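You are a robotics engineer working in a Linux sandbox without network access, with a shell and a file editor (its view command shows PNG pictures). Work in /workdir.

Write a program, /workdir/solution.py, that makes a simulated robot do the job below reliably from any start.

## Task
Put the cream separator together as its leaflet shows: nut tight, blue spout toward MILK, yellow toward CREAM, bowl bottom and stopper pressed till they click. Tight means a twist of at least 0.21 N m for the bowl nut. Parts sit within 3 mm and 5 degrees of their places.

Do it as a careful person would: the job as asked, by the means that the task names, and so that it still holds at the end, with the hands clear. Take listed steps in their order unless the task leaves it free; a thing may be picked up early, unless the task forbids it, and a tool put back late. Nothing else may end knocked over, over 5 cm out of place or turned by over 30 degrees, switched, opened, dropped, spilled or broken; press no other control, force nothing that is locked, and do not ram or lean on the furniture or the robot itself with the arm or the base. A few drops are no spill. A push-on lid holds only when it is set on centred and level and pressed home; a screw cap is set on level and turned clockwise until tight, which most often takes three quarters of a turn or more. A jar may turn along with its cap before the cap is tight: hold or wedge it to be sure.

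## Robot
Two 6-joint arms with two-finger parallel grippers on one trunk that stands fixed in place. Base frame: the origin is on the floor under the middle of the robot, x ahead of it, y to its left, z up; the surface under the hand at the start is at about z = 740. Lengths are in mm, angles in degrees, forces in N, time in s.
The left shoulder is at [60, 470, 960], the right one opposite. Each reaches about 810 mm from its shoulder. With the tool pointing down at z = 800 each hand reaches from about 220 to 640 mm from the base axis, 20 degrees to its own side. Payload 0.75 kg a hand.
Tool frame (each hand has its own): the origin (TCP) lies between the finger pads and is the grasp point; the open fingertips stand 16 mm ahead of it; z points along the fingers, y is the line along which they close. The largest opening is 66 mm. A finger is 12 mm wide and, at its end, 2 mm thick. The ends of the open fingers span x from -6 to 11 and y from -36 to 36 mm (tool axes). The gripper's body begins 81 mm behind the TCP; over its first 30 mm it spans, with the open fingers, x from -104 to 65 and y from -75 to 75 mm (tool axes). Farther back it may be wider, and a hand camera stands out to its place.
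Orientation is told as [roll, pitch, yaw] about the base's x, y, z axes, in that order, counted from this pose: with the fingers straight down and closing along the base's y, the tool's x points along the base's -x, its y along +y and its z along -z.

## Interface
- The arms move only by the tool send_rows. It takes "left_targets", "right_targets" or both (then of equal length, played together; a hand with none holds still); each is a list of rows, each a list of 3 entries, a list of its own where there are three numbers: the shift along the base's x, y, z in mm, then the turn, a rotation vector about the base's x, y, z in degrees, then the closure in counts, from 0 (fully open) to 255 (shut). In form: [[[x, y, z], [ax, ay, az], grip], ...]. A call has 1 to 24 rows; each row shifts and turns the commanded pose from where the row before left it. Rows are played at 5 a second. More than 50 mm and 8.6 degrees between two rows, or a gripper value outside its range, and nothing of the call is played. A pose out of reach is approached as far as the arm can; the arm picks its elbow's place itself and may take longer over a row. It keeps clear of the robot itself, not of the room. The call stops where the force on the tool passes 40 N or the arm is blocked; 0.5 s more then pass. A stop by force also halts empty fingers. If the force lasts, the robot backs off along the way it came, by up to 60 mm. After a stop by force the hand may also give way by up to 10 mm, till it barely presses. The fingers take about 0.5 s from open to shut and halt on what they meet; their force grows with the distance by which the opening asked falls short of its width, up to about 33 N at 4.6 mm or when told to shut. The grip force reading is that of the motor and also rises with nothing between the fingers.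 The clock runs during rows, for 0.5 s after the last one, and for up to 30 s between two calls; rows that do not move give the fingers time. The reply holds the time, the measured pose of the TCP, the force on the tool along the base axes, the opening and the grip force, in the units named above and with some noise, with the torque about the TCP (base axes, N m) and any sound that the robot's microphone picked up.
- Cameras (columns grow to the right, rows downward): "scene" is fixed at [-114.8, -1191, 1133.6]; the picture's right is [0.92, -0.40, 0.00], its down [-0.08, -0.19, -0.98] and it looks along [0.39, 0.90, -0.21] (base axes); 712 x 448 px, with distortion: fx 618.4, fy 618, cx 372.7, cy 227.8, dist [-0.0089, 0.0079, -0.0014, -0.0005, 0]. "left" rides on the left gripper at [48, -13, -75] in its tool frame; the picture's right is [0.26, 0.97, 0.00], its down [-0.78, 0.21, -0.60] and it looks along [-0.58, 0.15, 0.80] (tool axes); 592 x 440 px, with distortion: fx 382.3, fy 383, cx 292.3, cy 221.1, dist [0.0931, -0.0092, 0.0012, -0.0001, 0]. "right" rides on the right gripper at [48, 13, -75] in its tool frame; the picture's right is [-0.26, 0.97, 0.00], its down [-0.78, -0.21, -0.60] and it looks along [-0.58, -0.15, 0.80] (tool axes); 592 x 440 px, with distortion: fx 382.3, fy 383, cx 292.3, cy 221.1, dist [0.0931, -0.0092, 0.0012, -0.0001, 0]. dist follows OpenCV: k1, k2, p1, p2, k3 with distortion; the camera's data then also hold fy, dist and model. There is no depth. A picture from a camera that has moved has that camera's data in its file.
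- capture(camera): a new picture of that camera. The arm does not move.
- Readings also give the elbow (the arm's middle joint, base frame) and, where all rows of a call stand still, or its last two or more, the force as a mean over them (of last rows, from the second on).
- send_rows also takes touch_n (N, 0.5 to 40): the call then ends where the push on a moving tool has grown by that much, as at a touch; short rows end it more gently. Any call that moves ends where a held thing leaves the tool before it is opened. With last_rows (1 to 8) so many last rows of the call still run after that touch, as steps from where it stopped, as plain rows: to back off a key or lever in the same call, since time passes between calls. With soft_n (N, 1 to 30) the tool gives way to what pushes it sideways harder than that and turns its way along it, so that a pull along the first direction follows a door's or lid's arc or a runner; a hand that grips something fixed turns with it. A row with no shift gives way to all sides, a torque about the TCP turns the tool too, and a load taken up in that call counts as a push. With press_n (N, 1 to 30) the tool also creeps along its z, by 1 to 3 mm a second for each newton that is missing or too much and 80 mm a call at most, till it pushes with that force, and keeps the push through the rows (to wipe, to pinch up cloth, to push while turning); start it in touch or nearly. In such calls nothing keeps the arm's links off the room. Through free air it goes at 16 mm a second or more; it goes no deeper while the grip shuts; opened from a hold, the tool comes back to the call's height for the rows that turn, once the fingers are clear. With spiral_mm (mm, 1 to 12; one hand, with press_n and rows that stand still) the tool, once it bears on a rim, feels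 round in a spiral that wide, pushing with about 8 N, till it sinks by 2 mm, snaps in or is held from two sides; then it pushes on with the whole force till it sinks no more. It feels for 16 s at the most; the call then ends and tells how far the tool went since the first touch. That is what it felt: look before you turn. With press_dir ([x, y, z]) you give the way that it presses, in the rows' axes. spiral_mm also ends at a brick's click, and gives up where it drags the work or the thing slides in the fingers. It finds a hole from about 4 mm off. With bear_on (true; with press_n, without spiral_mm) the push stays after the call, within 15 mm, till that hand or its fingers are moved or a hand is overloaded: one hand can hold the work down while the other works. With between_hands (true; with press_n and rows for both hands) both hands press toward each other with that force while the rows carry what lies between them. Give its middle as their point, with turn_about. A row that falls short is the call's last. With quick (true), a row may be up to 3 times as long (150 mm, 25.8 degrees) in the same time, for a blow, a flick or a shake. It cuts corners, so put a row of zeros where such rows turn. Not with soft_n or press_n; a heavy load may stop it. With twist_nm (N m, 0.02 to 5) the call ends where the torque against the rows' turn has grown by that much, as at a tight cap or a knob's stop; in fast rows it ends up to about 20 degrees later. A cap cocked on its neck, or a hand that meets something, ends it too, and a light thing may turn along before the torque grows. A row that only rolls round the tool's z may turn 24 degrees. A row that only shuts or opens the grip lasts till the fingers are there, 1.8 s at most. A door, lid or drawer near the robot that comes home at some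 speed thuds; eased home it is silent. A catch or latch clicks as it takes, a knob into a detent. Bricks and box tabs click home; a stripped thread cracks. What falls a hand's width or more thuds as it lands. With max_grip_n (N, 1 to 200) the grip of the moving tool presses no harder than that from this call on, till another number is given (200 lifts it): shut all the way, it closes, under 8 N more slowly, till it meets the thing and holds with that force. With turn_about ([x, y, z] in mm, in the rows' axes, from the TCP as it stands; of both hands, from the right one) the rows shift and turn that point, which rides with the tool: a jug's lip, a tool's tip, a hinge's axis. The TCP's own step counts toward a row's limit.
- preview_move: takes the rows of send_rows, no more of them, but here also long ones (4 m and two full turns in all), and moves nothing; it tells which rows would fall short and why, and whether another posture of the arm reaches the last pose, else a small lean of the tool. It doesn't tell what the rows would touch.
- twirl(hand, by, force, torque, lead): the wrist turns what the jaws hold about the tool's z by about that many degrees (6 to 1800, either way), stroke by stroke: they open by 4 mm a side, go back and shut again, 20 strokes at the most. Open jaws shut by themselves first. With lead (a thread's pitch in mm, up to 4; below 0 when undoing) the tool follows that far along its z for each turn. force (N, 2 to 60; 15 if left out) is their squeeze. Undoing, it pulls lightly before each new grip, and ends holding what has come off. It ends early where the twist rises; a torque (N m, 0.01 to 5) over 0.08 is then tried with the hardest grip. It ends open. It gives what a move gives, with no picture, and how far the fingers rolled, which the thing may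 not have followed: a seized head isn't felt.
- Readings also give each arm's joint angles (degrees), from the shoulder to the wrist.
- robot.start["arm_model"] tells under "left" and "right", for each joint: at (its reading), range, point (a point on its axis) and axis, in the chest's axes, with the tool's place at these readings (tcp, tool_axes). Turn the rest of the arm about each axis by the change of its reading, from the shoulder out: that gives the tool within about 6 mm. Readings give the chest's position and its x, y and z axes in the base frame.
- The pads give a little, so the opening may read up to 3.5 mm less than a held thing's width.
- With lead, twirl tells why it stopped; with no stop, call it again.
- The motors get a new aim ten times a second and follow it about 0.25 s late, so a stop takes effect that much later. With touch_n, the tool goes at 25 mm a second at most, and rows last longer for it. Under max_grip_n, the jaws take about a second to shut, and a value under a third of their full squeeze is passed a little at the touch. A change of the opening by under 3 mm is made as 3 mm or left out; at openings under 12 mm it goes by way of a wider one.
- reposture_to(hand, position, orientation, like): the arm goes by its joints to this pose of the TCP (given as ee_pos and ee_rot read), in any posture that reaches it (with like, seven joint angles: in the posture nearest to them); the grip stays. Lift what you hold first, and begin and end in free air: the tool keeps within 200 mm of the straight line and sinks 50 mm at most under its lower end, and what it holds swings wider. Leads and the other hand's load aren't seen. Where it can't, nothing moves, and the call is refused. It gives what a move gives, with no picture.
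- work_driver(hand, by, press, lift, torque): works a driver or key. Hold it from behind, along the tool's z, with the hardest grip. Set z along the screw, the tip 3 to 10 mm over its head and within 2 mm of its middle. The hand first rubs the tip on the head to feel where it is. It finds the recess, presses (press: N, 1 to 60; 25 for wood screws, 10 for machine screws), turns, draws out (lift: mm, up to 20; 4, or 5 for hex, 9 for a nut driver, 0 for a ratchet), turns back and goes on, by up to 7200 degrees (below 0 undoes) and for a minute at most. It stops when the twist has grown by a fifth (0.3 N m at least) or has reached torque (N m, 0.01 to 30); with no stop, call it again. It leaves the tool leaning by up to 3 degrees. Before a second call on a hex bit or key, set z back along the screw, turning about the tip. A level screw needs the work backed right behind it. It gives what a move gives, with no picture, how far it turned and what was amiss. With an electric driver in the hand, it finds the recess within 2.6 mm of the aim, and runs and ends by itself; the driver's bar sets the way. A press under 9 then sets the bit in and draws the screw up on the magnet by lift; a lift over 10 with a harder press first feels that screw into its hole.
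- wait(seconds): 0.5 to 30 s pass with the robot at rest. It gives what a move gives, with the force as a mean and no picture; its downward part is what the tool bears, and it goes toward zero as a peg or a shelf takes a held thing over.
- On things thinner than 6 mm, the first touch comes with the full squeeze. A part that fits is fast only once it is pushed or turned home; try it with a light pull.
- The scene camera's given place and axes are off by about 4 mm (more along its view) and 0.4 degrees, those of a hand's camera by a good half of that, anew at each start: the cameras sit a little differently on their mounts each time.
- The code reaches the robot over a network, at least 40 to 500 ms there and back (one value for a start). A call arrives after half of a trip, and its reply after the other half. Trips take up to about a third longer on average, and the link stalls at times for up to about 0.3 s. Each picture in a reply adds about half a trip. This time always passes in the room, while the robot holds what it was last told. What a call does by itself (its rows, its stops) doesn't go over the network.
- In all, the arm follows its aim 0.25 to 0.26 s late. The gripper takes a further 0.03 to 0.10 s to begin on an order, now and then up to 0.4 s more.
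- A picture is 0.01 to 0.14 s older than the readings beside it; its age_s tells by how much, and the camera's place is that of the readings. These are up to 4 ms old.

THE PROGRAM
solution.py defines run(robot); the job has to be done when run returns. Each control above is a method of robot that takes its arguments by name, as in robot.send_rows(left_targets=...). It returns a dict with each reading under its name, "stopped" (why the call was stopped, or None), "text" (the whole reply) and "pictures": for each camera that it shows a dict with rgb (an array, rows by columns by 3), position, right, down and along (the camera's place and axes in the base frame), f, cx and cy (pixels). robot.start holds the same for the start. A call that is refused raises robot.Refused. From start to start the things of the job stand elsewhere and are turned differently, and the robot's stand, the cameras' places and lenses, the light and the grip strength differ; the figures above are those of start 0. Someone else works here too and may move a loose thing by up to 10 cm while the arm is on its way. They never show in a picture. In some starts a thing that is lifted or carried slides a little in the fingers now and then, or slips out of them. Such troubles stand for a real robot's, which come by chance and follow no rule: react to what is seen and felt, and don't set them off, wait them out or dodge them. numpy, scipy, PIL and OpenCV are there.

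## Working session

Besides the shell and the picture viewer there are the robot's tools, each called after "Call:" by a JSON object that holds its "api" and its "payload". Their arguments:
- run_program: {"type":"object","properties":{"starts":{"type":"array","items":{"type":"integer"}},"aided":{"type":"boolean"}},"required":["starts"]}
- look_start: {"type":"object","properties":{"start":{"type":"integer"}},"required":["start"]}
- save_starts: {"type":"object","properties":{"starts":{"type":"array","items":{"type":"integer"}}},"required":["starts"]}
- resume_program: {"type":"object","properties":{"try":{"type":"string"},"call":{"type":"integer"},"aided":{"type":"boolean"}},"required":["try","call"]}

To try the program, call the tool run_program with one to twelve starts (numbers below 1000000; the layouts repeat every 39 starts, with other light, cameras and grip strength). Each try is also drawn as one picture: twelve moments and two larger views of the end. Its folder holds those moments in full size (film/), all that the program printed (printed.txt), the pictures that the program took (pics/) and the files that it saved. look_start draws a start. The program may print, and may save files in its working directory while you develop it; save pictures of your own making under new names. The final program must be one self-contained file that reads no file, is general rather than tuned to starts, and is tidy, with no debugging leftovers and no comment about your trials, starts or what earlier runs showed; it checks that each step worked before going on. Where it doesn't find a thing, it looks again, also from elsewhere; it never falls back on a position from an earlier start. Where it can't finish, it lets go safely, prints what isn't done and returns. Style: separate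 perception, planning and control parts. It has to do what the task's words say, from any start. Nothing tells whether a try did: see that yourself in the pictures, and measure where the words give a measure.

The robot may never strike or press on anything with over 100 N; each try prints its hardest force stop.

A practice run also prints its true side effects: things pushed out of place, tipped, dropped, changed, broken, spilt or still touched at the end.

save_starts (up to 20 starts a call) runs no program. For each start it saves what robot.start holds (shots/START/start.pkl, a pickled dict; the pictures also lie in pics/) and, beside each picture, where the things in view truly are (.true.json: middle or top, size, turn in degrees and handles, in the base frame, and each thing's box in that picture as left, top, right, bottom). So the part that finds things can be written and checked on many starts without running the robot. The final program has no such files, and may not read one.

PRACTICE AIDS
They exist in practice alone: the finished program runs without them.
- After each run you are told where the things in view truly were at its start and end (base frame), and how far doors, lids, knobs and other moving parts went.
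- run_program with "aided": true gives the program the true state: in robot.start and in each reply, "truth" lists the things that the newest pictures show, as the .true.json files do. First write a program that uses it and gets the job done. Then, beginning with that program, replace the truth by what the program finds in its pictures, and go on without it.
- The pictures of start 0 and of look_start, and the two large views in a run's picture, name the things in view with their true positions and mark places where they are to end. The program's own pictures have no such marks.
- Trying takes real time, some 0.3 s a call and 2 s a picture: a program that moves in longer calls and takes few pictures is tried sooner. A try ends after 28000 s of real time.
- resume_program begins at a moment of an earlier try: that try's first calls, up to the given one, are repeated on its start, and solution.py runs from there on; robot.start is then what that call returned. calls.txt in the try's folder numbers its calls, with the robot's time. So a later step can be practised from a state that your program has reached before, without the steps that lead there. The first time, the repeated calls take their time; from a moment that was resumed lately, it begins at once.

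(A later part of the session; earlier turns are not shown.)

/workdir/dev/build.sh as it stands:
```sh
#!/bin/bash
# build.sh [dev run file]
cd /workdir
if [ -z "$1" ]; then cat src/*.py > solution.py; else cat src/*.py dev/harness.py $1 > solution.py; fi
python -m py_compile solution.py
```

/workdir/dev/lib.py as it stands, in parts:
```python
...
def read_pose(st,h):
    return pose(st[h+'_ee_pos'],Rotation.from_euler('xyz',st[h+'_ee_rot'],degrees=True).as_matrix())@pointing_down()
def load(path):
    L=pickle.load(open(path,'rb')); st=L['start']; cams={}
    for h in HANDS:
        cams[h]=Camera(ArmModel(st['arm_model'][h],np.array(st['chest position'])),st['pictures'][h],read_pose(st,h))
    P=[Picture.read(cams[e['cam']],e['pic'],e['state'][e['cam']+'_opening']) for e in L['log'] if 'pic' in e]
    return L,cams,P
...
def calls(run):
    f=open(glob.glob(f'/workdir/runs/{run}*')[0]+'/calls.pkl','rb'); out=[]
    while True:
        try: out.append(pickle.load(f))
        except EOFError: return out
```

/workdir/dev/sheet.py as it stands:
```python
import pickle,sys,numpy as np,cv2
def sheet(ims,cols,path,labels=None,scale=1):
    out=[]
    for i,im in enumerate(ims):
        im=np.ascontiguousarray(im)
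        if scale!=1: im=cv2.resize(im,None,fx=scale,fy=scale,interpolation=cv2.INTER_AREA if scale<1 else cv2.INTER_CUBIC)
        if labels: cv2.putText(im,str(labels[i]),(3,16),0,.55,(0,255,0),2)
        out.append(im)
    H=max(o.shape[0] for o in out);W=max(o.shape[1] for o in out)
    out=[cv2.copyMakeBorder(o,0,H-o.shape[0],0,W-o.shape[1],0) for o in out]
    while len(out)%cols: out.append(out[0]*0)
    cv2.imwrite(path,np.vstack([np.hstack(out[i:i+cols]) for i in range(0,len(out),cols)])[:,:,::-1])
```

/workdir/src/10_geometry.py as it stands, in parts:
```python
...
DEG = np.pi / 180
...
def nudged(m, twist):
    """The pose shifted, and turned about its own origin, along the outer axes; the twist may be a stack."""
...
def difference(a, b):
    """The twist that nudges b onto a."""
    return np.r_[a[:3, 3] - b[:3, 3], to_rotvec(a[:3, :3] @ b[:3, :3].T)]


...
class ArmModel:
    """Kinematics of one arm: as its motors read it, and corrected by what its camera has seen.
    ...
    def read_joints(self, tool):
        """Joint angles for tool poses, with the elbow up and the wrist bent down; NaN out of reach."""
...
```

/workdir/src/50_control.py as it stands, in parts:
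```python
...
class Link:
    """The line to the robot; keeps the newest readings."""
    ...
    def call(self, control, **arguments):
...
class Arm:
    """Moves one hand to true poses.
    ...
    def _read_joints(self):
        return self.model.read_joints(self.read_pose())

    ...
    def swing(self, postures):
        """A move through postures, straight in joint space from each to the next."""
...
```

Call:
{"api": "run_program", "payload": {"starts": [7]}}

```text
start 7: the program ran to its end; ended at 100 s after 61 calls; force stops 1, the hardest at 42 N; side effects: none; picture: runs/008_start7/film.png
truly, at the start (base frame, mm): rubber ring middle [305.0, 159.0, 751.0], turned -97.0 degrees; steel disc middle [389.0, 23.0, 751.0], turned 34.0 degrees; steel disc middle [436.0, 121.0, 751.0], turned -89.0 degrees; steel disc middle [431.0, 274.0, 751.0], turned -90.0 degrees; brass top disc middle [556.0, 271.0, 751.0], turned -93.0 degrees; bowl hood middle [545.0, 144.0, 772.0], turned -95.0 degrees; blue milk spout middle [284.0, -279.0, 772.0], turned 99.0 degrees; yellow cream spout middle [430.0, -284.0, 766.0], turned -90.0 degrees; float chamber middle [412.0, -467.0, 759.0], turned 177.0 degrees; orange float middle [555.0, -245.0, 752.0], turned 1.0 degrees; milk can middle [601.0, -457.0, 779.0], turned -135.0 degrees; bowl bottom middle [279.0, 7.0, 786.0], turned -86.0 degrees; bowl nut middle [564.0, -22.0, 747.0], turned 139.0 degrees; can stopper middle [477.0, 7.0, 751.0], turned -135.0 degrees; ring rest middle [305.0, 159.0, 744.0], turned -97.0 degrees; stopper holder middle [260.0, -100.0, 751.0], turned -90.0 degrees
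truly, at the end (base frame, mm): rubber ring middle [305.0, 159.0, 751.0], turned -97.0 degrees; steel disc middle [389.0, 23.0, 751.0], turned 34.0 degrees; steel disc middle [436.0, 121.0, 751.0], turned -89.0 degrees; steel disc middle [431.0, 274.0, 751.0], turned -90.0 degrees; brass top disc middle [556.0, 271.0, 751.0], turned -93.0 degrees; bowl hood middle [545.0, 144.0, 772.0], turned -95.0 degrees; blue milk spout middle [284.0, -279.0, 772.0], turned 99.0 degrees; yellow cream spout middle [430.0, -284.0, 766.0], turned -90.0 degrees; float chamber middle [412.0, -467.0, 759.0], turned 177.0 degrees; orange float middle [555.0, -245.0, 752.0], turned 1.0 degrees; milk can middle [601.0, -457.0, 779.0], turned -135.0 degrees; bowl bottom middle [420.0, -100.0, 855.0], turned -105.0 degrees; bowl nut middle [564.0, -22.0, 747.0], turned 139.0 degrees; can stopper middle [477.0, 7.0, 751.0], turned -135.0 degrees; stopper holder middle [260.0, -100.0, 751.0], turned -90.0 degrees; separator leaflet middle [720.0, -107.0, 873.0], turned -89.0 degrees
```

```bash
cd /workdir; cat runs/008_start7/notes.txt; ls runs/008_start7; python - <<'E'
import sys; sys.path.insert(0,'dev')
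from sheet import *
import glob
F=sorted(glob.glob('runs/008_start7/n*.jpg')); P=sorted(glob.glob('runs/008_start7/pics/*.png'))
sheet([cv2.imread(f)[:,:,::-1] for f in F]+[cv2.imread(P[-1])[::-1,::-1,::-1]],2,'pics/a.png')
E
```

```text
[24] survey missing=[] milk=None things=[('base', array([ 422., -101.,  740.]), 2), ('bottom', array([280.,   6., 740.]), 2), ('ring', array([306., 157., 748.]), 2), ('disc', array([437., 120., 740.]), 4), ('disc', array([390.,  22., 740.]), 3), ('disc', array([432., 274., 740.]), 2), ('disc', array([556., 270., 740.]), 2), ('hood', array([546., 143., 740.]), 3), ('nut', array([566., -22., 740.]), 4), ('blue', array([ 281., -256.,  740.]), 1), ('yellow', array([ 431., -261.,  740.]), 1), ('chamber', array([ 412., -467.,  740.]), 1), ('float', array([ 556., -246.,  740.]), 1), ('can', array([ 602., -458.,  740.]), 1), ('holder', array([ 262., -102.,  740.]), 1), ('stopper', array([459.,  46., 751.]), 4)] leaflet=[204.  -8.   0.]
[24] checkpoint survey call=24 t=53.77
[34] at grip miss=[-1.91 -1.94 -5.14 -0.48  0.17 -0.06]
[35] closed miss=[-1.57 -2.45 -5.15 -0.52  0.08  0.04] opening=19.40 width=19.80
[37] in hand support=0.71 share=0.49 moved=[-0.71 -0.53  0.25  0.27 -0.33 -0.  ] opening=19.40
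[38] hover miss=[ 0.03  1.89  1.56 -0.38 -0.27 -0.11]
[39] in hand support=0.69 share=0.49 moved=[-0.02 -0.01 -0.03 -0.06  0.01 -0.  ] opening=19.40
[40] down z=90 miss=[-0.76  0.39  1.11  0.35  0.21 -0.05] f=[4.7, 4.5, -3.1]
[41] down z=85 miss=[-1.49  0.72 -0.91 -0.01  0.25  0.37] f=[1.4, -0.6, -1.9]
[41] checkpoint entry call=41 t=85.49
[42] down z=78 miss=[-0.31  0.04 -0.2  -0.05 -0.1   0.29] f=[-0.2, 0.0, -2.2] qlead=[-0.28  1.05  0.39 -0.19 -0.22  0.31]
[43] down z=74 miss=[ 0.19 -0.61  0.3   0.09 -0.09  0.09] f=[0.9, 1.2, -0.6] qlead=[-0.22  1.25  0.18  0.14  0.01  0.46]
[44] down z=72 miss=[-0.18 -0.23 -0.92 -0.06  0.04 -0.01] f=[-1.8, -2.3, -3.4] qlead=[ 0.2   1.19 -0.56  0.15 -0.1   0.3 ]
[45] down z=70 miss=[-0.04 -0.29  0.19  0.09 -0.09 -0.01] f=[1.0, 0.4, 9.6] qlead=[0.22 1.36 0.2  0.13 0.06 0.33]
[46] down z=69 miss=[ 0.06 -0.19  1.29  0.09 -0.09 -0.01] f=[-3.4, -4.2, 3.3] qlead=[ 0.24  1.58 -0.6   0.13  0.21  0.33]
[47] push miss=[ 0.06 -0.19  1.39  0.09 -0.09 -0.01] f=[-3.6, -5.1, 4.4] tq=[-0.21, 0.0, -0.02] qlead=[ 0.24  1.8  -0.39  0.14 -0.22  0.32] q=[45.03 40.43 66.5   0.18 76.19 -4.11]
[48] push miss=[ 0.16 -0.09  1.29  0.09 -0.09 -0.01] f=[-3.3, -5.3, 8.9] tq=[-0.26, 0.11, 0.01] qlead=[ 0.24  1.98 -0.14  0.14 -0.65  0.32] q=[45.03 40.47 66.45  0.18 76.2  -4.11]
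[49] push miss=[ 0.38  0.04  1.2   0.17 -0.15 -0.01] f=[-6.6, -8.8, 13.3] tq=[-0.24, 0.11, 0.02] qlead=[ 0.26  2.22 -0.01  0.13 -0.92  0.33] q=[45.02 40.44 66.51  0.19 76.07 -4.12]
[50] push miss=[ 1.22  1.11  0.52  0.4  -0.35 -0.11] f=[-5.3, -5.6, 14.7] tq=[-0.3, 0.12, -0.01] qlead=[ 0.25  2.36  0.21  0.1  -0.98  0.23] q=[45.03 40.54 66.47  0.22 75.72 -4.02]
[51] push miss=[ 1.56  1.56  0.13  0.55 -0.48 -0.11] f=[-6.3, -7.7, 19.8] tq=[-0.25, 0.14, -0.04] qlead=[ 0.25  2.61  0.28  0.09 -1.1   0.23] q=[45.03 40.52 66.58  0.23 75.43 -4.02]
[52] push miss=[ 1.78  1.68 -0.26  0.63 -0.54 -0.11] f=[-6.2, -8.1, 19.2] tq=[-0.28, 0.08, -0.01] qlead=[ 0.26  2.85  0.36  0.08 -1.32  0.25] q=[45.02 40.51 66.66  0.24 75.25 -4.04]
[53] reply heard=snap
[53] push miss=[ 1.47  0.59 -1.86  0.63 -0.54 -0.41] f=[-7.7, -9.5, 25.5] tq=[-0.56, 0.18, -0.06] qlead=[ 0.32  3.19  0.01  0.07 -1.31  0.01] q=[44.95 40.41 67.18  0.25 74.84 -3.81]
[54] push miss=[ 1.58  0.58 -1.86  0.57 -0.61 -0.4 ] f=[-10.6, -12.1, 27.7] tq=[-0.6, 0.19, -0.03] qlead=[ 0.29  3.42  0.18  0.18 -1.71 -0.05] q=[44.98 40.42 67.16  0.15 74.84 -3.75]
[55] push miss=[ 1.69  0.58 -1.86  0.57 -0.61 -0.4 ] f=[-12.6, -13.1, 31.6] tq=[-0.69, 0.21, -0.06] qlead=[ 0.3   3.65  0.36  0.18 -2.12 -0.04] q=[44.98 40.43 67.13  0.15 74.85 -3.76]
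[56] reply stopped=stopped in row 1 (right hand): the force on the tool passed its limit at 42 N (the readings are from after the stop); the commanded pose is now the measured one stops_so_far=1, the hardest at 42 N stopped_in_row_1_(right_hand)=the force on the tool passed its limit at 42 N (the readings are from after the stop); the commanded pose is now the measured one
[56] push miss=[ 1.1   0.71 -1.85  0.65 -0.67 -0.4 ] f=[-2.1, -0.7, 3.7] tq=[0.03, -0.14, 0.0] qlead=[0. 0. 0. 0. 0. 0.] q=[45.03 40.28 67.41  0.16 74.63 -3.71]
[57] in hand support=0.63 share=0.48 moved=[-1.52 -1.95  1.86 -1.01  0.67 -0.  ] opening=19.40
[58] reply stops_so_far=1, the hardest at 42 N
[58] eased f=[-2.1, -2.5, -10.7] qlead=[-0.03 -1.06 -0.42  0.01  0.08 -0.04]
[59] reply stops_so_far=1, the hardest at 42 N
[60] reply stops_so_far=1, the hardest at 42 N
calls.pkl
calls.txt
ck_entry.pkl
ck_survey.pkl
film
film.png
n0037_in_hand.jpg
n0039_in_hand.jpg
n0057_in_hand.jpg
notes.txt
pics
printed.txt
solution.py
```

View /workdir/pics/a.png

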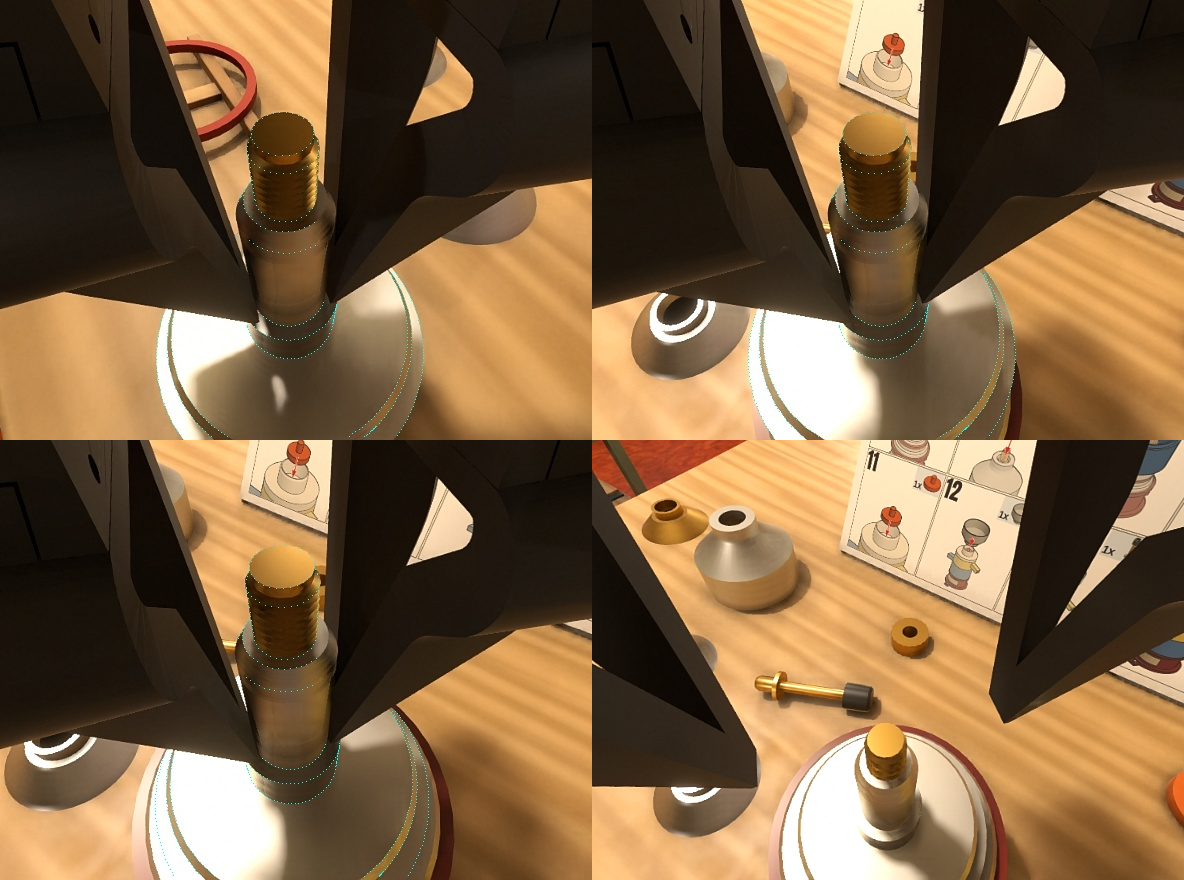

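```bash
cd /workdir; cat > dev/t11.py <<'E'
from lib import *
def joint_log(run,side):
    C=calls(run); st=pickle.load(open('shots/7/start.pkl','rb')); m=ArmModel(st['arm_model'][side],np.array(st['chest position']))
    cmd=None; out=[]
    for n,control,a,r in C:
        if control!='send_rows': continue
        if side+'_targets' not in a:
            if cmd is None: cmd=read_pose(r,side)
            continue
        if cmd is None: cmd=read_pose(st,side)
        path=[]
        for d,w,g in a[side+'_targets']: cmd=nudged(cmd,np.r_[d,np.array(w)*DEG]); path.append(cmd)
        if r['stopped']: cmd=read_pose(r,side)
        out.append((n,m.read_joints(np.array(path)),m.read_joints(cmd),m.read_joints(read_pose(r,side)),r))
    return m,out
if __name__=='__main__':
    m,L=joint_log(sys.argv[1],sys.argv[2]); pc,pq=L[0][2:4]
    for n,path,c,q,r in L:
        print(n,len(path),'dcmd',(c-pc)/DEG,'dq',(q-pq)/DEG,'lead',(c-q)/DEG,'q',(q/DEG).round()[1:3]); pc,pq=c,q
E
python dev/t11.py 008 right | sed -n 1,34p
```

```text
2 13 dcmd [0. 0. 0. 0. 0. 0.] dq [0. 0. 0. 0. 0. 0.] lead [ 0.16  0.49  0.86 -0.38 -0.62 -0.11] q [  9. 104.]
4 7 dcmd [ 10.86  23.81 -41.23   0.65  -1.1   11.53] dq [ 10.64  24.26 -40.04   0.66  -1.39  11.11] lead [ 0.37  0.05 -0.33 -0.39 -0.33  0.31] q [33. 64.]
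6 7 dcmd [ 18.95   6.1  -11.03   5.04   4.96  -2.07] dq [ 19.01   5.85 -10.37   5.11   4.42  -1.62] lead [ 0.32  0.3  -0.98 -0.46  0.21 -0.14] q [39. 54.]
8 7 dcmd [ 11.98 -25.41  42.63  -6.13  -1.55  -7.77] dq [ 11.74 -24.54  41.35  -6.05  -1.01  -7.75] lead [ 0.56 -0.57  0.3  -0.55 -0.33 -0.16] q [15. 95.]
10 7 dcmd [ 21.6    8.47 -14.24   4.11  -8.85  -0.78] dq [ 21.5    7.44 -13.07   4.13  -8.93  -1.18] lead [ 0.66  0.46 -0.87 -0.57 -0.26  0.25] q [22. 82.]
12 14 dcmd [-19.41  24.56 -39.65  18.04  -5.37  59.87] dq [-18.56  24.38 -38.7   16.66  -6.12  59.94] lead [-0.19  0.64 -1.81  0.81  0.49  0.18] q [46. 43.]
14 16 dcmd [-43.46 -64.    79.83 -27.87 -11.03 -56.28] dq [-44.14 -63.33  77.53 -26.1   -9.69 -56.59] lead [ 0.49 -0.02  0.49 -0.96 -0.85  0.49] q [-17. 121.]
26 20 dcmd [ 79.49  59.4  -56.15  -0.55   0.16  -4.92] dq [ 79.44  58.76 -55.25  -0.71  -0.49  -4.79] lead [ 0.55  0.61 -0.41 -0.8  -0.2   0.36] q [42. 66.]
28 1 dcmd [0. 0. 0. 0. 0. 0.] dq [ 0.05  0.19  0.06 -0.03 -0.05 -0.24] lead [ 0.5   0.42 -0.47 -0.77 -0.15  0.6 ] q [42. 66.]
29 3 dcmd [ 0.2   3.49  1.52 -0.02 -5.54  0.73] dq [ 0.18  3.08  2.26  0.   -6.05  0.67] lead [ 0.52  0.83 -1.22 -0.79  0.36  0.67] q [45. 68.]
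30 1 dcmd [-0.    1.35 -1.43 -0.09 -1.22  0.18] dq [ 0.05  1.22 -0.21 -0.07 -1.41  0.08] lead [ 0.46  0.96 -2.43 -0.81  0.55  0.77] q [46. 68.]
31 1 dcmd [-0.49  0.66 -0.18 -0.   -0.59  0.01] dq [-0.17  1.02 -0.89  0.   -0.12  0.03] lead [ 0.14  0.61 -1.72 -0.81  0.08  0.74] q [47. 67.]
32 1 dcmd [ 0.53 -0.96  1.81  0.   -0.18 -0.  ] dq [ 0.14 -0.01  0.79 -0.03 -0.38  0.15] lead [ 0.53 -0.35 -0.69 -0.78  0.28  0.59] q [47. 68.]
33 1 dcmd [-0.   -0.31 -1.25 -0.    0.65 -0.01] dq [ 0.08  0.01 -0.62  0.01  0.52  0.08] lead [ 0.44 -0.66 -1.32 -0.8   0.41  0.51] q [47. 67.]
34 1 dcmd [-0.44 -0.05  1.27  0.01 -0.52 -0.4 ] dq [ 0.01  0.01  0.94 -0.03 -0.55  0.03] lead [-0.02 -0.72 -0.99 -0.76  0.45  0.08] q [47. 68.]
35 1 dcmd [0. 0. 0. 0. 0. 0.] dq [-0.01 -0.07  0.14 -0.11 -0.08 -0.07] lead [-0.   -0.65 -1.13 -0.64  0.52  0.15] q [47. 68.]
36 3 dcmd [-0.09 -1.73 -1.83  0.71  2.87 -0.01] dq [-0.3  -0.58 -1.56  0.87  3.01 -0.5 ] lead [ 0.21 -1.8  -1.4  -0.81  0.38  0.63] q [47. 67.]
38 12 dcmd [-19.02  -7.31  -2.5   -0.78   9.86   0.91] dq [-18.86  -7.31  -3.63  -1.04  10.46   1.42] lead [ 0.06 -1.8  -0.27 -0.55 -0.22  0.12] q [39. 63.]
40 1 dcmd [-0.35 -0.07  1.74  0.74 -1.84 -0.62] dq [-0.42 -0.19  1.78  0.9  -1.83 -0.68] lead [ 0.13 -1.67 -0.32 -0.71 -0.23  0.18] q [39. 65.]
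41 1 dcmd [ 0.52  2.31  0.51 -0.48 -0.77 -0.02] dq [ 0.18  0.58  0.33 -0.24 -0.63 -0.18] lead [ 0.47  0.06 -0.14 -0.96 -0.37  0.35] q [40. 65.]
42 1 dcmd [-0.47  0.32  0.66 -0.18 -1.14  0.32] dq [-0.03  0.27  0.74 -0.29 -1.24  0.12] lead [ 0.04  0.11 -0.23 -0.85 -0.27  0.55] q [40. 66.]
43 1 dcmd [-0.07  0.29  0.3   0.44 -0.47  0.2 ] dq [-0.14  0.12  0.47  0.11 -0.69  0.04] lead [ 0.1   0.28 -0.4  -0.53 -0.06  0.72] q [40. 66.]
44 1 dcmd [ 0.48  0.34 -0.8  -0.   -0.25 -0.  ] dq [ 0.06  0.38 -0.05 -0.01 -0.13  0.16] lead [ 0.52  0.24 -1.15 -0.53 -0.18  0.56] q [41. 66.]
45 1 dcmd [ 0.    0.03  1.16  0.   -0.3   0.  ] dq [-0.02 -0.09  0.35  0.01 -0.45 -0.03] lead [ 0.54  0.37 -0.33 -0.54 -0.02  0.59] q [40. 67.]
46 1 dcmd [ 0.02  0.26 -0.89 -0.    0.19 -0.  ] dq [-0.    0.02 -0.06 -0.    0.04  0.  ] lead [ 0.56  0.6  -1.16 -0.54  0.13  0.58] q [40. 67.]
47 1 dcmd [ 0.    0.2   0.23 -0.   -0.43  0.  ] dq [ 0.   -0.01 -0.01 -0.    0.01  0.  ] lead [ 0.56  0.81 -0.92 -0.54 -0.32  0.59] q [40. 66.]
48 1 dcmd [ 0.    0.2   0.23 -0.   -0.43  0.  ] dq [-0.    0.04 -0.05 -0.    0.01  0.  ] lead [ 0.56  0.97 -0.64 -0.54 -0.76  0.59] q [40. 66.]
49 1 dcmd [ 0.    0.21  0.22 -0.   -0.42  0.  ] dq [-0.01 -0.02  0.06  0.01 -0.14 -0.01] lead [ 0.57  1.2  -0.48 -0.55 -1.05  0.6 ] q [40. 67.]
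50 1 dcmd [-0.    0.21  0.21 -0.   -0.42  0.  ] dq [ 0.01  0.09 -0.04  0.03 -0.35  0.1 ] lead [ 0.56  1.32 -0.23 -0.58 -1.12  0.51] q [41. 66.]
51 1 dcmd [ 0.    0.22  0.2  -0.   -0.42  0.  ] dq [ 0.   -0.02  0.11  0.01 -0.29 -0.  ] lead [ 0.56  1.55 -0.14 -0.59 -1.25  0.52] q [41. 67.]
52 1 dcmd [ 0.    0.22  0.2  -0.   -0.42  0.  ] dq [-0.01 -0.    0.08  0.01 -0.18 -0.01] lead [ 0.57  1.78 -0.02 -0.6  -1.48  0.53] q [41. 67.]
53 1 dcmd [ 0.    0.22  0.19 -0.   -0.41  0.  ] dq [-0.07 -0.11  0.52  0.01 -0.41  0.23] lead [ 0.64  2.11 -0.35 -0.61 -1.48  0.31] q [40. 67.]
54 1 dcmd [ 0.    0.23  0.18 -0.   -0.41  0.  ] dq [ 0.03  0.01 -0.02 -0.1   0.    0.06] lead [ 0.61  2.32 -0.15 -0.51 -1.9   0.25] q [40. 67.]
55 1 dcmd [ 0.    0.23  0.17 -0.   -0.41  0.  ] dq [-0.01  0.02 -0.03 -0.    0.01 -0.01] lead [ 0.62  2.54  0.05 -0.51 -2.32  0.26] q [40. 67.]
```

```bash
cd /workdir; cat > dev/e5.py <<'E'

def run(robot):
    link=Link(robot); a=Arm(link,'right'); log=[]
    q0=np.array([35,30,66,0,80,0])*DEG
    a.swing([q0]); c=a.q+a.lead
    def go(tag,new,n=1,hold=0):
        nonlocal c
        T=a.model.read_pose(np.linspace(c,new,n+1)); rows=[]
        for x,y in zip(T,T[1:]):
            d=difference(y,x); rows.append([d[:3].tolist(),(d[3:]/DEG).tolist(),0])
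        rows+=[[[0,0,0],[0,0,0],0]]*hold
        r=link.call('send_rows',right_targets=rows); c=new
        log.append((tag,c.copy(),a._read_joints(),np.delete(r['right_joint angles'],2),r['time_s'],r['right_ft_force'],r['right_wrist_torque']))
    def wait(tag,s):
        r=link.call('wait',seconds=s); log.append((tag,c.copy(),a._read_joints(),np.delete(r['right_joint angles'],2),r['time_s'],r['right_ft_force'],r['right_wrist_torque']))
    st=np.array([.08,.2,.2,.12,.12,.1])*DEG
    for sg in (1,-1,1,-1):
        for k in range(20): go('stair',c+sg*st)
    for amp in (3,1,-4,-1):
        go('step',c+amp*DEG*np.ones(6))
        for s in (.5,.5,1,3): wait('wait',s)
    rng=np.random.default_rng(0)
    for k in range(70):
        go('rand',c+rng.normal(size=6)*st*5-.1*(c-q0),hold=0 if k<35 else 3)
    for sg in (1,-1):
        for k in range(12): go('ramp',c+sg*DEG*np.array([1,1.5,-1.5,1,1,1]),n=2)
    pickle.dump(log,open('log.pkl','wb'))
E
dev/build.sh dev/e5.py
```

```text
(no output)
```

Call:
{"api": "run_program", "payload": {"starts": [7]}}

```text
start 7: the program crashed; ended at 69 s after 82 calls; force stops 0; side effects: none; picture: runs/009_start7/film.png
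truly, at the start (base frame, mm): rubber ring middle [305.0, 159.0, 751.0], turned -97.0 degrees; steel disc middle [389.0, 23.0, 751.0], turned 34.0 degrees; steel disc middle [436.0, 121.0, 751.0], turned -89.0 degrees; steel disc middle [431.0, 274.0, 751.0], turned -90.0 degrees; brass top disc middle [556.0, 271.0, 751.0], turned -93.0 degrees; bowl hood middle [545.0, 144.0, 772.0], turned -95.0 degrees; blue milk spout middle [284.0, -279.0, 772.0], turned 99.0 degrees; yellow cream spout middle [430.0, -284.0, 766.0], turned -90.0 degrees; float chamber middle [412.0, -467.0, 759.0], turned 177.0 degrees; orange float middle [555.0, -245.0, 752.0], turned 1.0 degrees; milk can middle [601.0, -457.0, 779.0], turned -135.0 degrees; bowl bottom middle [279.0, 7.0, 786.0], turned -86.0 degrees; bowl nut middle [564.0, -22.0, 747.0], turned 139.0 degrees; can stopper middle [477.0, 7.0, 751.0], turned -135.0 degrees; ring rest middle [305.0, 159.0, 744.0], turned -97.0 degrees; stopper holder middle [260.0, -100.0, 751.0], turned -90.0 degrees
truly, at the end (base frame, mm): rubber ring middle [305.0, 159.0, 751.0], turned -97.0 degrees; steel disc middle [389.0, 23.0, 751.0], turned 34.0 degrees; steel disc middle [436.0, 121.0, 751.0], turned -89.0 degrees; steel disc middle [431.0, 274.0, 751.0], turned -90.0 degrees; brass top disc middle [556.0, 271.0, 751.0], turned -93.0 degrees; bowl hood middle [545.0, 144.0, 772.0], turned -95.0 degrees; blue milk spout middle [284.0, -279.0, 772.0], turned 99.0 degrees; yellow cream spout middle [430.0, -284.0, 766.0], turned -90.0 degrees; float chamber middle [412.0, -467.0, 759.0], turned 177.0 degrees; orange float middle [555.0, -245.0, 752.0], turned 1.0 degrees; milk can middle [601.0, -457.0, 779.0], turned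 -135.0 degrees; bowl bottom middle [279.0, 7.0, 786.0], turned -86.0 degrees; bowl nut middle [564.0, -22.0, 747.0], turned 139.0 degrees; can stopper middle [477.0, 7.0, 751.0], turned -135.0 degrees; separator leaflet middle [720.0, -107.0, 873.0], turned -89.0 degrees; stopper holder middle [260.0, -100.0, 751.0], turned -90.0 degrees
Traceback (most recent call last):
  File "solution.py", line 1188, in call
    reply = getattr(self.robot, control)(**arguments)
Refused: row 1 steps farther than a row can; nothing moved

The above exception was the direct cause of the following exception:

Traceback (most recent call last):
  File "solution.py", line 1541, in run
    go('step',c+amp*DEG*np.ones(6))
    ~~^^^^^^^^^^^^^^^^^^^^^^^^^^^^^
  File "solution.py", line 1533, in go
    r=link.call('send_rows',right_targets=rows); c=new
  File "solution.py", line 1494, in _logged
    r=_call(self,control,**a); DEV.calls+=1
  File "solution.py", line 1190, in call
    raise Trouble(f"the robot refused {control}: {refusal}") from refusal
<run_path>.Trouble: the robot refused send_rows: row 1 steps farther than a row can; nothing moved
```

```bash
cd /workdir; ls; ls src dev runs; wc -l src/*.py; cat dev/build.sh; cat dev/harness.py
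```

```text
__pycache__
dev
pics
runs
shots
solution.py
src
start0
dev:
ba.py
ba7.pkl
base0.py
build.sh
e1.py
e2.py
e3.py
e4.py
e5.py
err.py
err2.py
err3.py
fing.py
fing2.py
fr.py
geo.py
harness.py
kin.py
lay.py
lay2.py
lib.py
ov.py
prof.py
rect.py
rows.pkl
rows2.pkl
rz.py
sheet.py
show.py
t1.py
t10.py
t11.py
t2.py
t3.py
t4.py
t5.py
t6.py
t7.py
t8.py
t9.py
top.py

runs:
002_start1
004_start0
005_start7
006_start7
007_start39
007_start40
007_start44
007_start47
007_start52
007_start55
007_start59
007_start63
008_start7
009_start7

src:
10_geometry.py
15_shapes.py
20_pictures.py
25_scene.py
30_planning.py
35_job.py
50_control.py
60_skills.py
  241 src/10_geometry.py
  137 src/15_shapes.py
  228 src/20_pictures.py
  266 src/25_scene.py
  260 src/30_planning.py
   40 src/35_job.py
  169 src/50_control.py
  129 src/60_skills.py
 1470 total
#!/bin/bash
# build.sh [dev run file]
cd /workdir
if [ -z "$1" ]; then cat src/*.py > solution.py; else cat src/*.py dev/harness.py $1 > solution.py; fi
python -m py_compile solution.py


import pickle, time, os, traceback
np.set_printoptions(precision=2,suppress=True,linewidth=220)
class DEV: n=0; calls=0; link=None; log=[]; t0=time.time(); quiet=False
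def dev_draw(p,items,s=1):
    im=cv2.resize(p.rgb.astype(np.uint8),None,fx=s,fy=s,interpolation=cv2.INTER_CUBIC)
    for shape,at in items:
        X,_,_=p.contour(shape,at,4,())
        for u,v in (p.pixels(apply(at,X))+.5)*s-.5: cv2.circle(im,(int(round(u)),int(round(v))),0,(0,255,255),-1)
    return im[::-1,::-1]
def note(what,draw=None,**k):
    out=[]
    for a,v in k.items():
        if isinstance(v,np.ndarray) and v.shape==(6,) and not a.startswith('q'): v=v/[1,1,1,DEG,DEG,DEG]
        if isinstance(v,np.ndarray) and a.startswith('q'): v=v/DEG
        out.append(f'{a}={v:.2f}' if isinstance(v,(float,np.floating)) else f'{a}={v}')
    if draw:
        cv2.imwrite(f'n{DEV.calls:04d}_{what.replace(" ","_")}.jpg',dev_draw(*draw)[:,:,::-1])
    line=f'[{DEV.calls}] {what} '+' '.join(out)
    open('notes.txt','a').write(line+'\n')
_call=Link.call
def _logged(self,control,**a):
    r=_call(self,control,**a); DEV.calls+=1
    keep={k:v for k,v in r.items() if k not in('pictures','truth')}
    if control=='capture': keep['pic']=r['pictures'][a['camera']]; keep['state']={k:v for k,v in self.readings.items() if k not in('pictures','truth')}
    pickle.dump((DEV.calls,control,a,keep),open('calls.pkl','ab'))
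    odd={k:v for k,v in r.items() if not k.startswith(('left_','right_','chest','right joints','left joints')) and k not in('text','time_s','pictures','truth') and v}
    if odd: note('reply',**{k.replace(' ','_'):v for k,v in odd.items()})
    return r
Link.call=_logged
class _P(pickle.Pickler):
    def persistent_id(s,o):
        if isinstance(o,type) and globals().get(o.__name__) is o: return ('g',o.__name__)
        if isinstance(o,Shape):
            for k,v in SHAPES.items():
                if v is o: return ('s',k)
        if isinstance(o,Link): return ('l',)
        if isinstance(o,Picture): return ('p',o.camera.model.shoulder[1]>0,o.rgb.astype(np.uint8),o.q,o.opening)
class _U(pickle.Unpickler):
    def persistent_load(s,i):
        if i[0]=='p':
            p=Picture(None,*i[2:]); s.pics.append((p,'left' if i[1] else 'right')); return p
        return globals()[i[1]] if i[0]=='g' else SHAPES[i[1]] if i[0]=='s' else s.link
def save(w,name):
    _P(open(f'ck_{name}.pkl','wb')).dump((w,DEV.calls)); note('checkpoint '+name,call=DEV.calls,t=time.time()-DEV.t0)
def restore(path,robot=None):
    u=_U(open(path,'rb')); u.link=robot and Link(robot); u.pics=[]
    w,DEV.calls=u.load()
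    for p,h in u.pics: p.camera=w.cameras[h]
    return w
```

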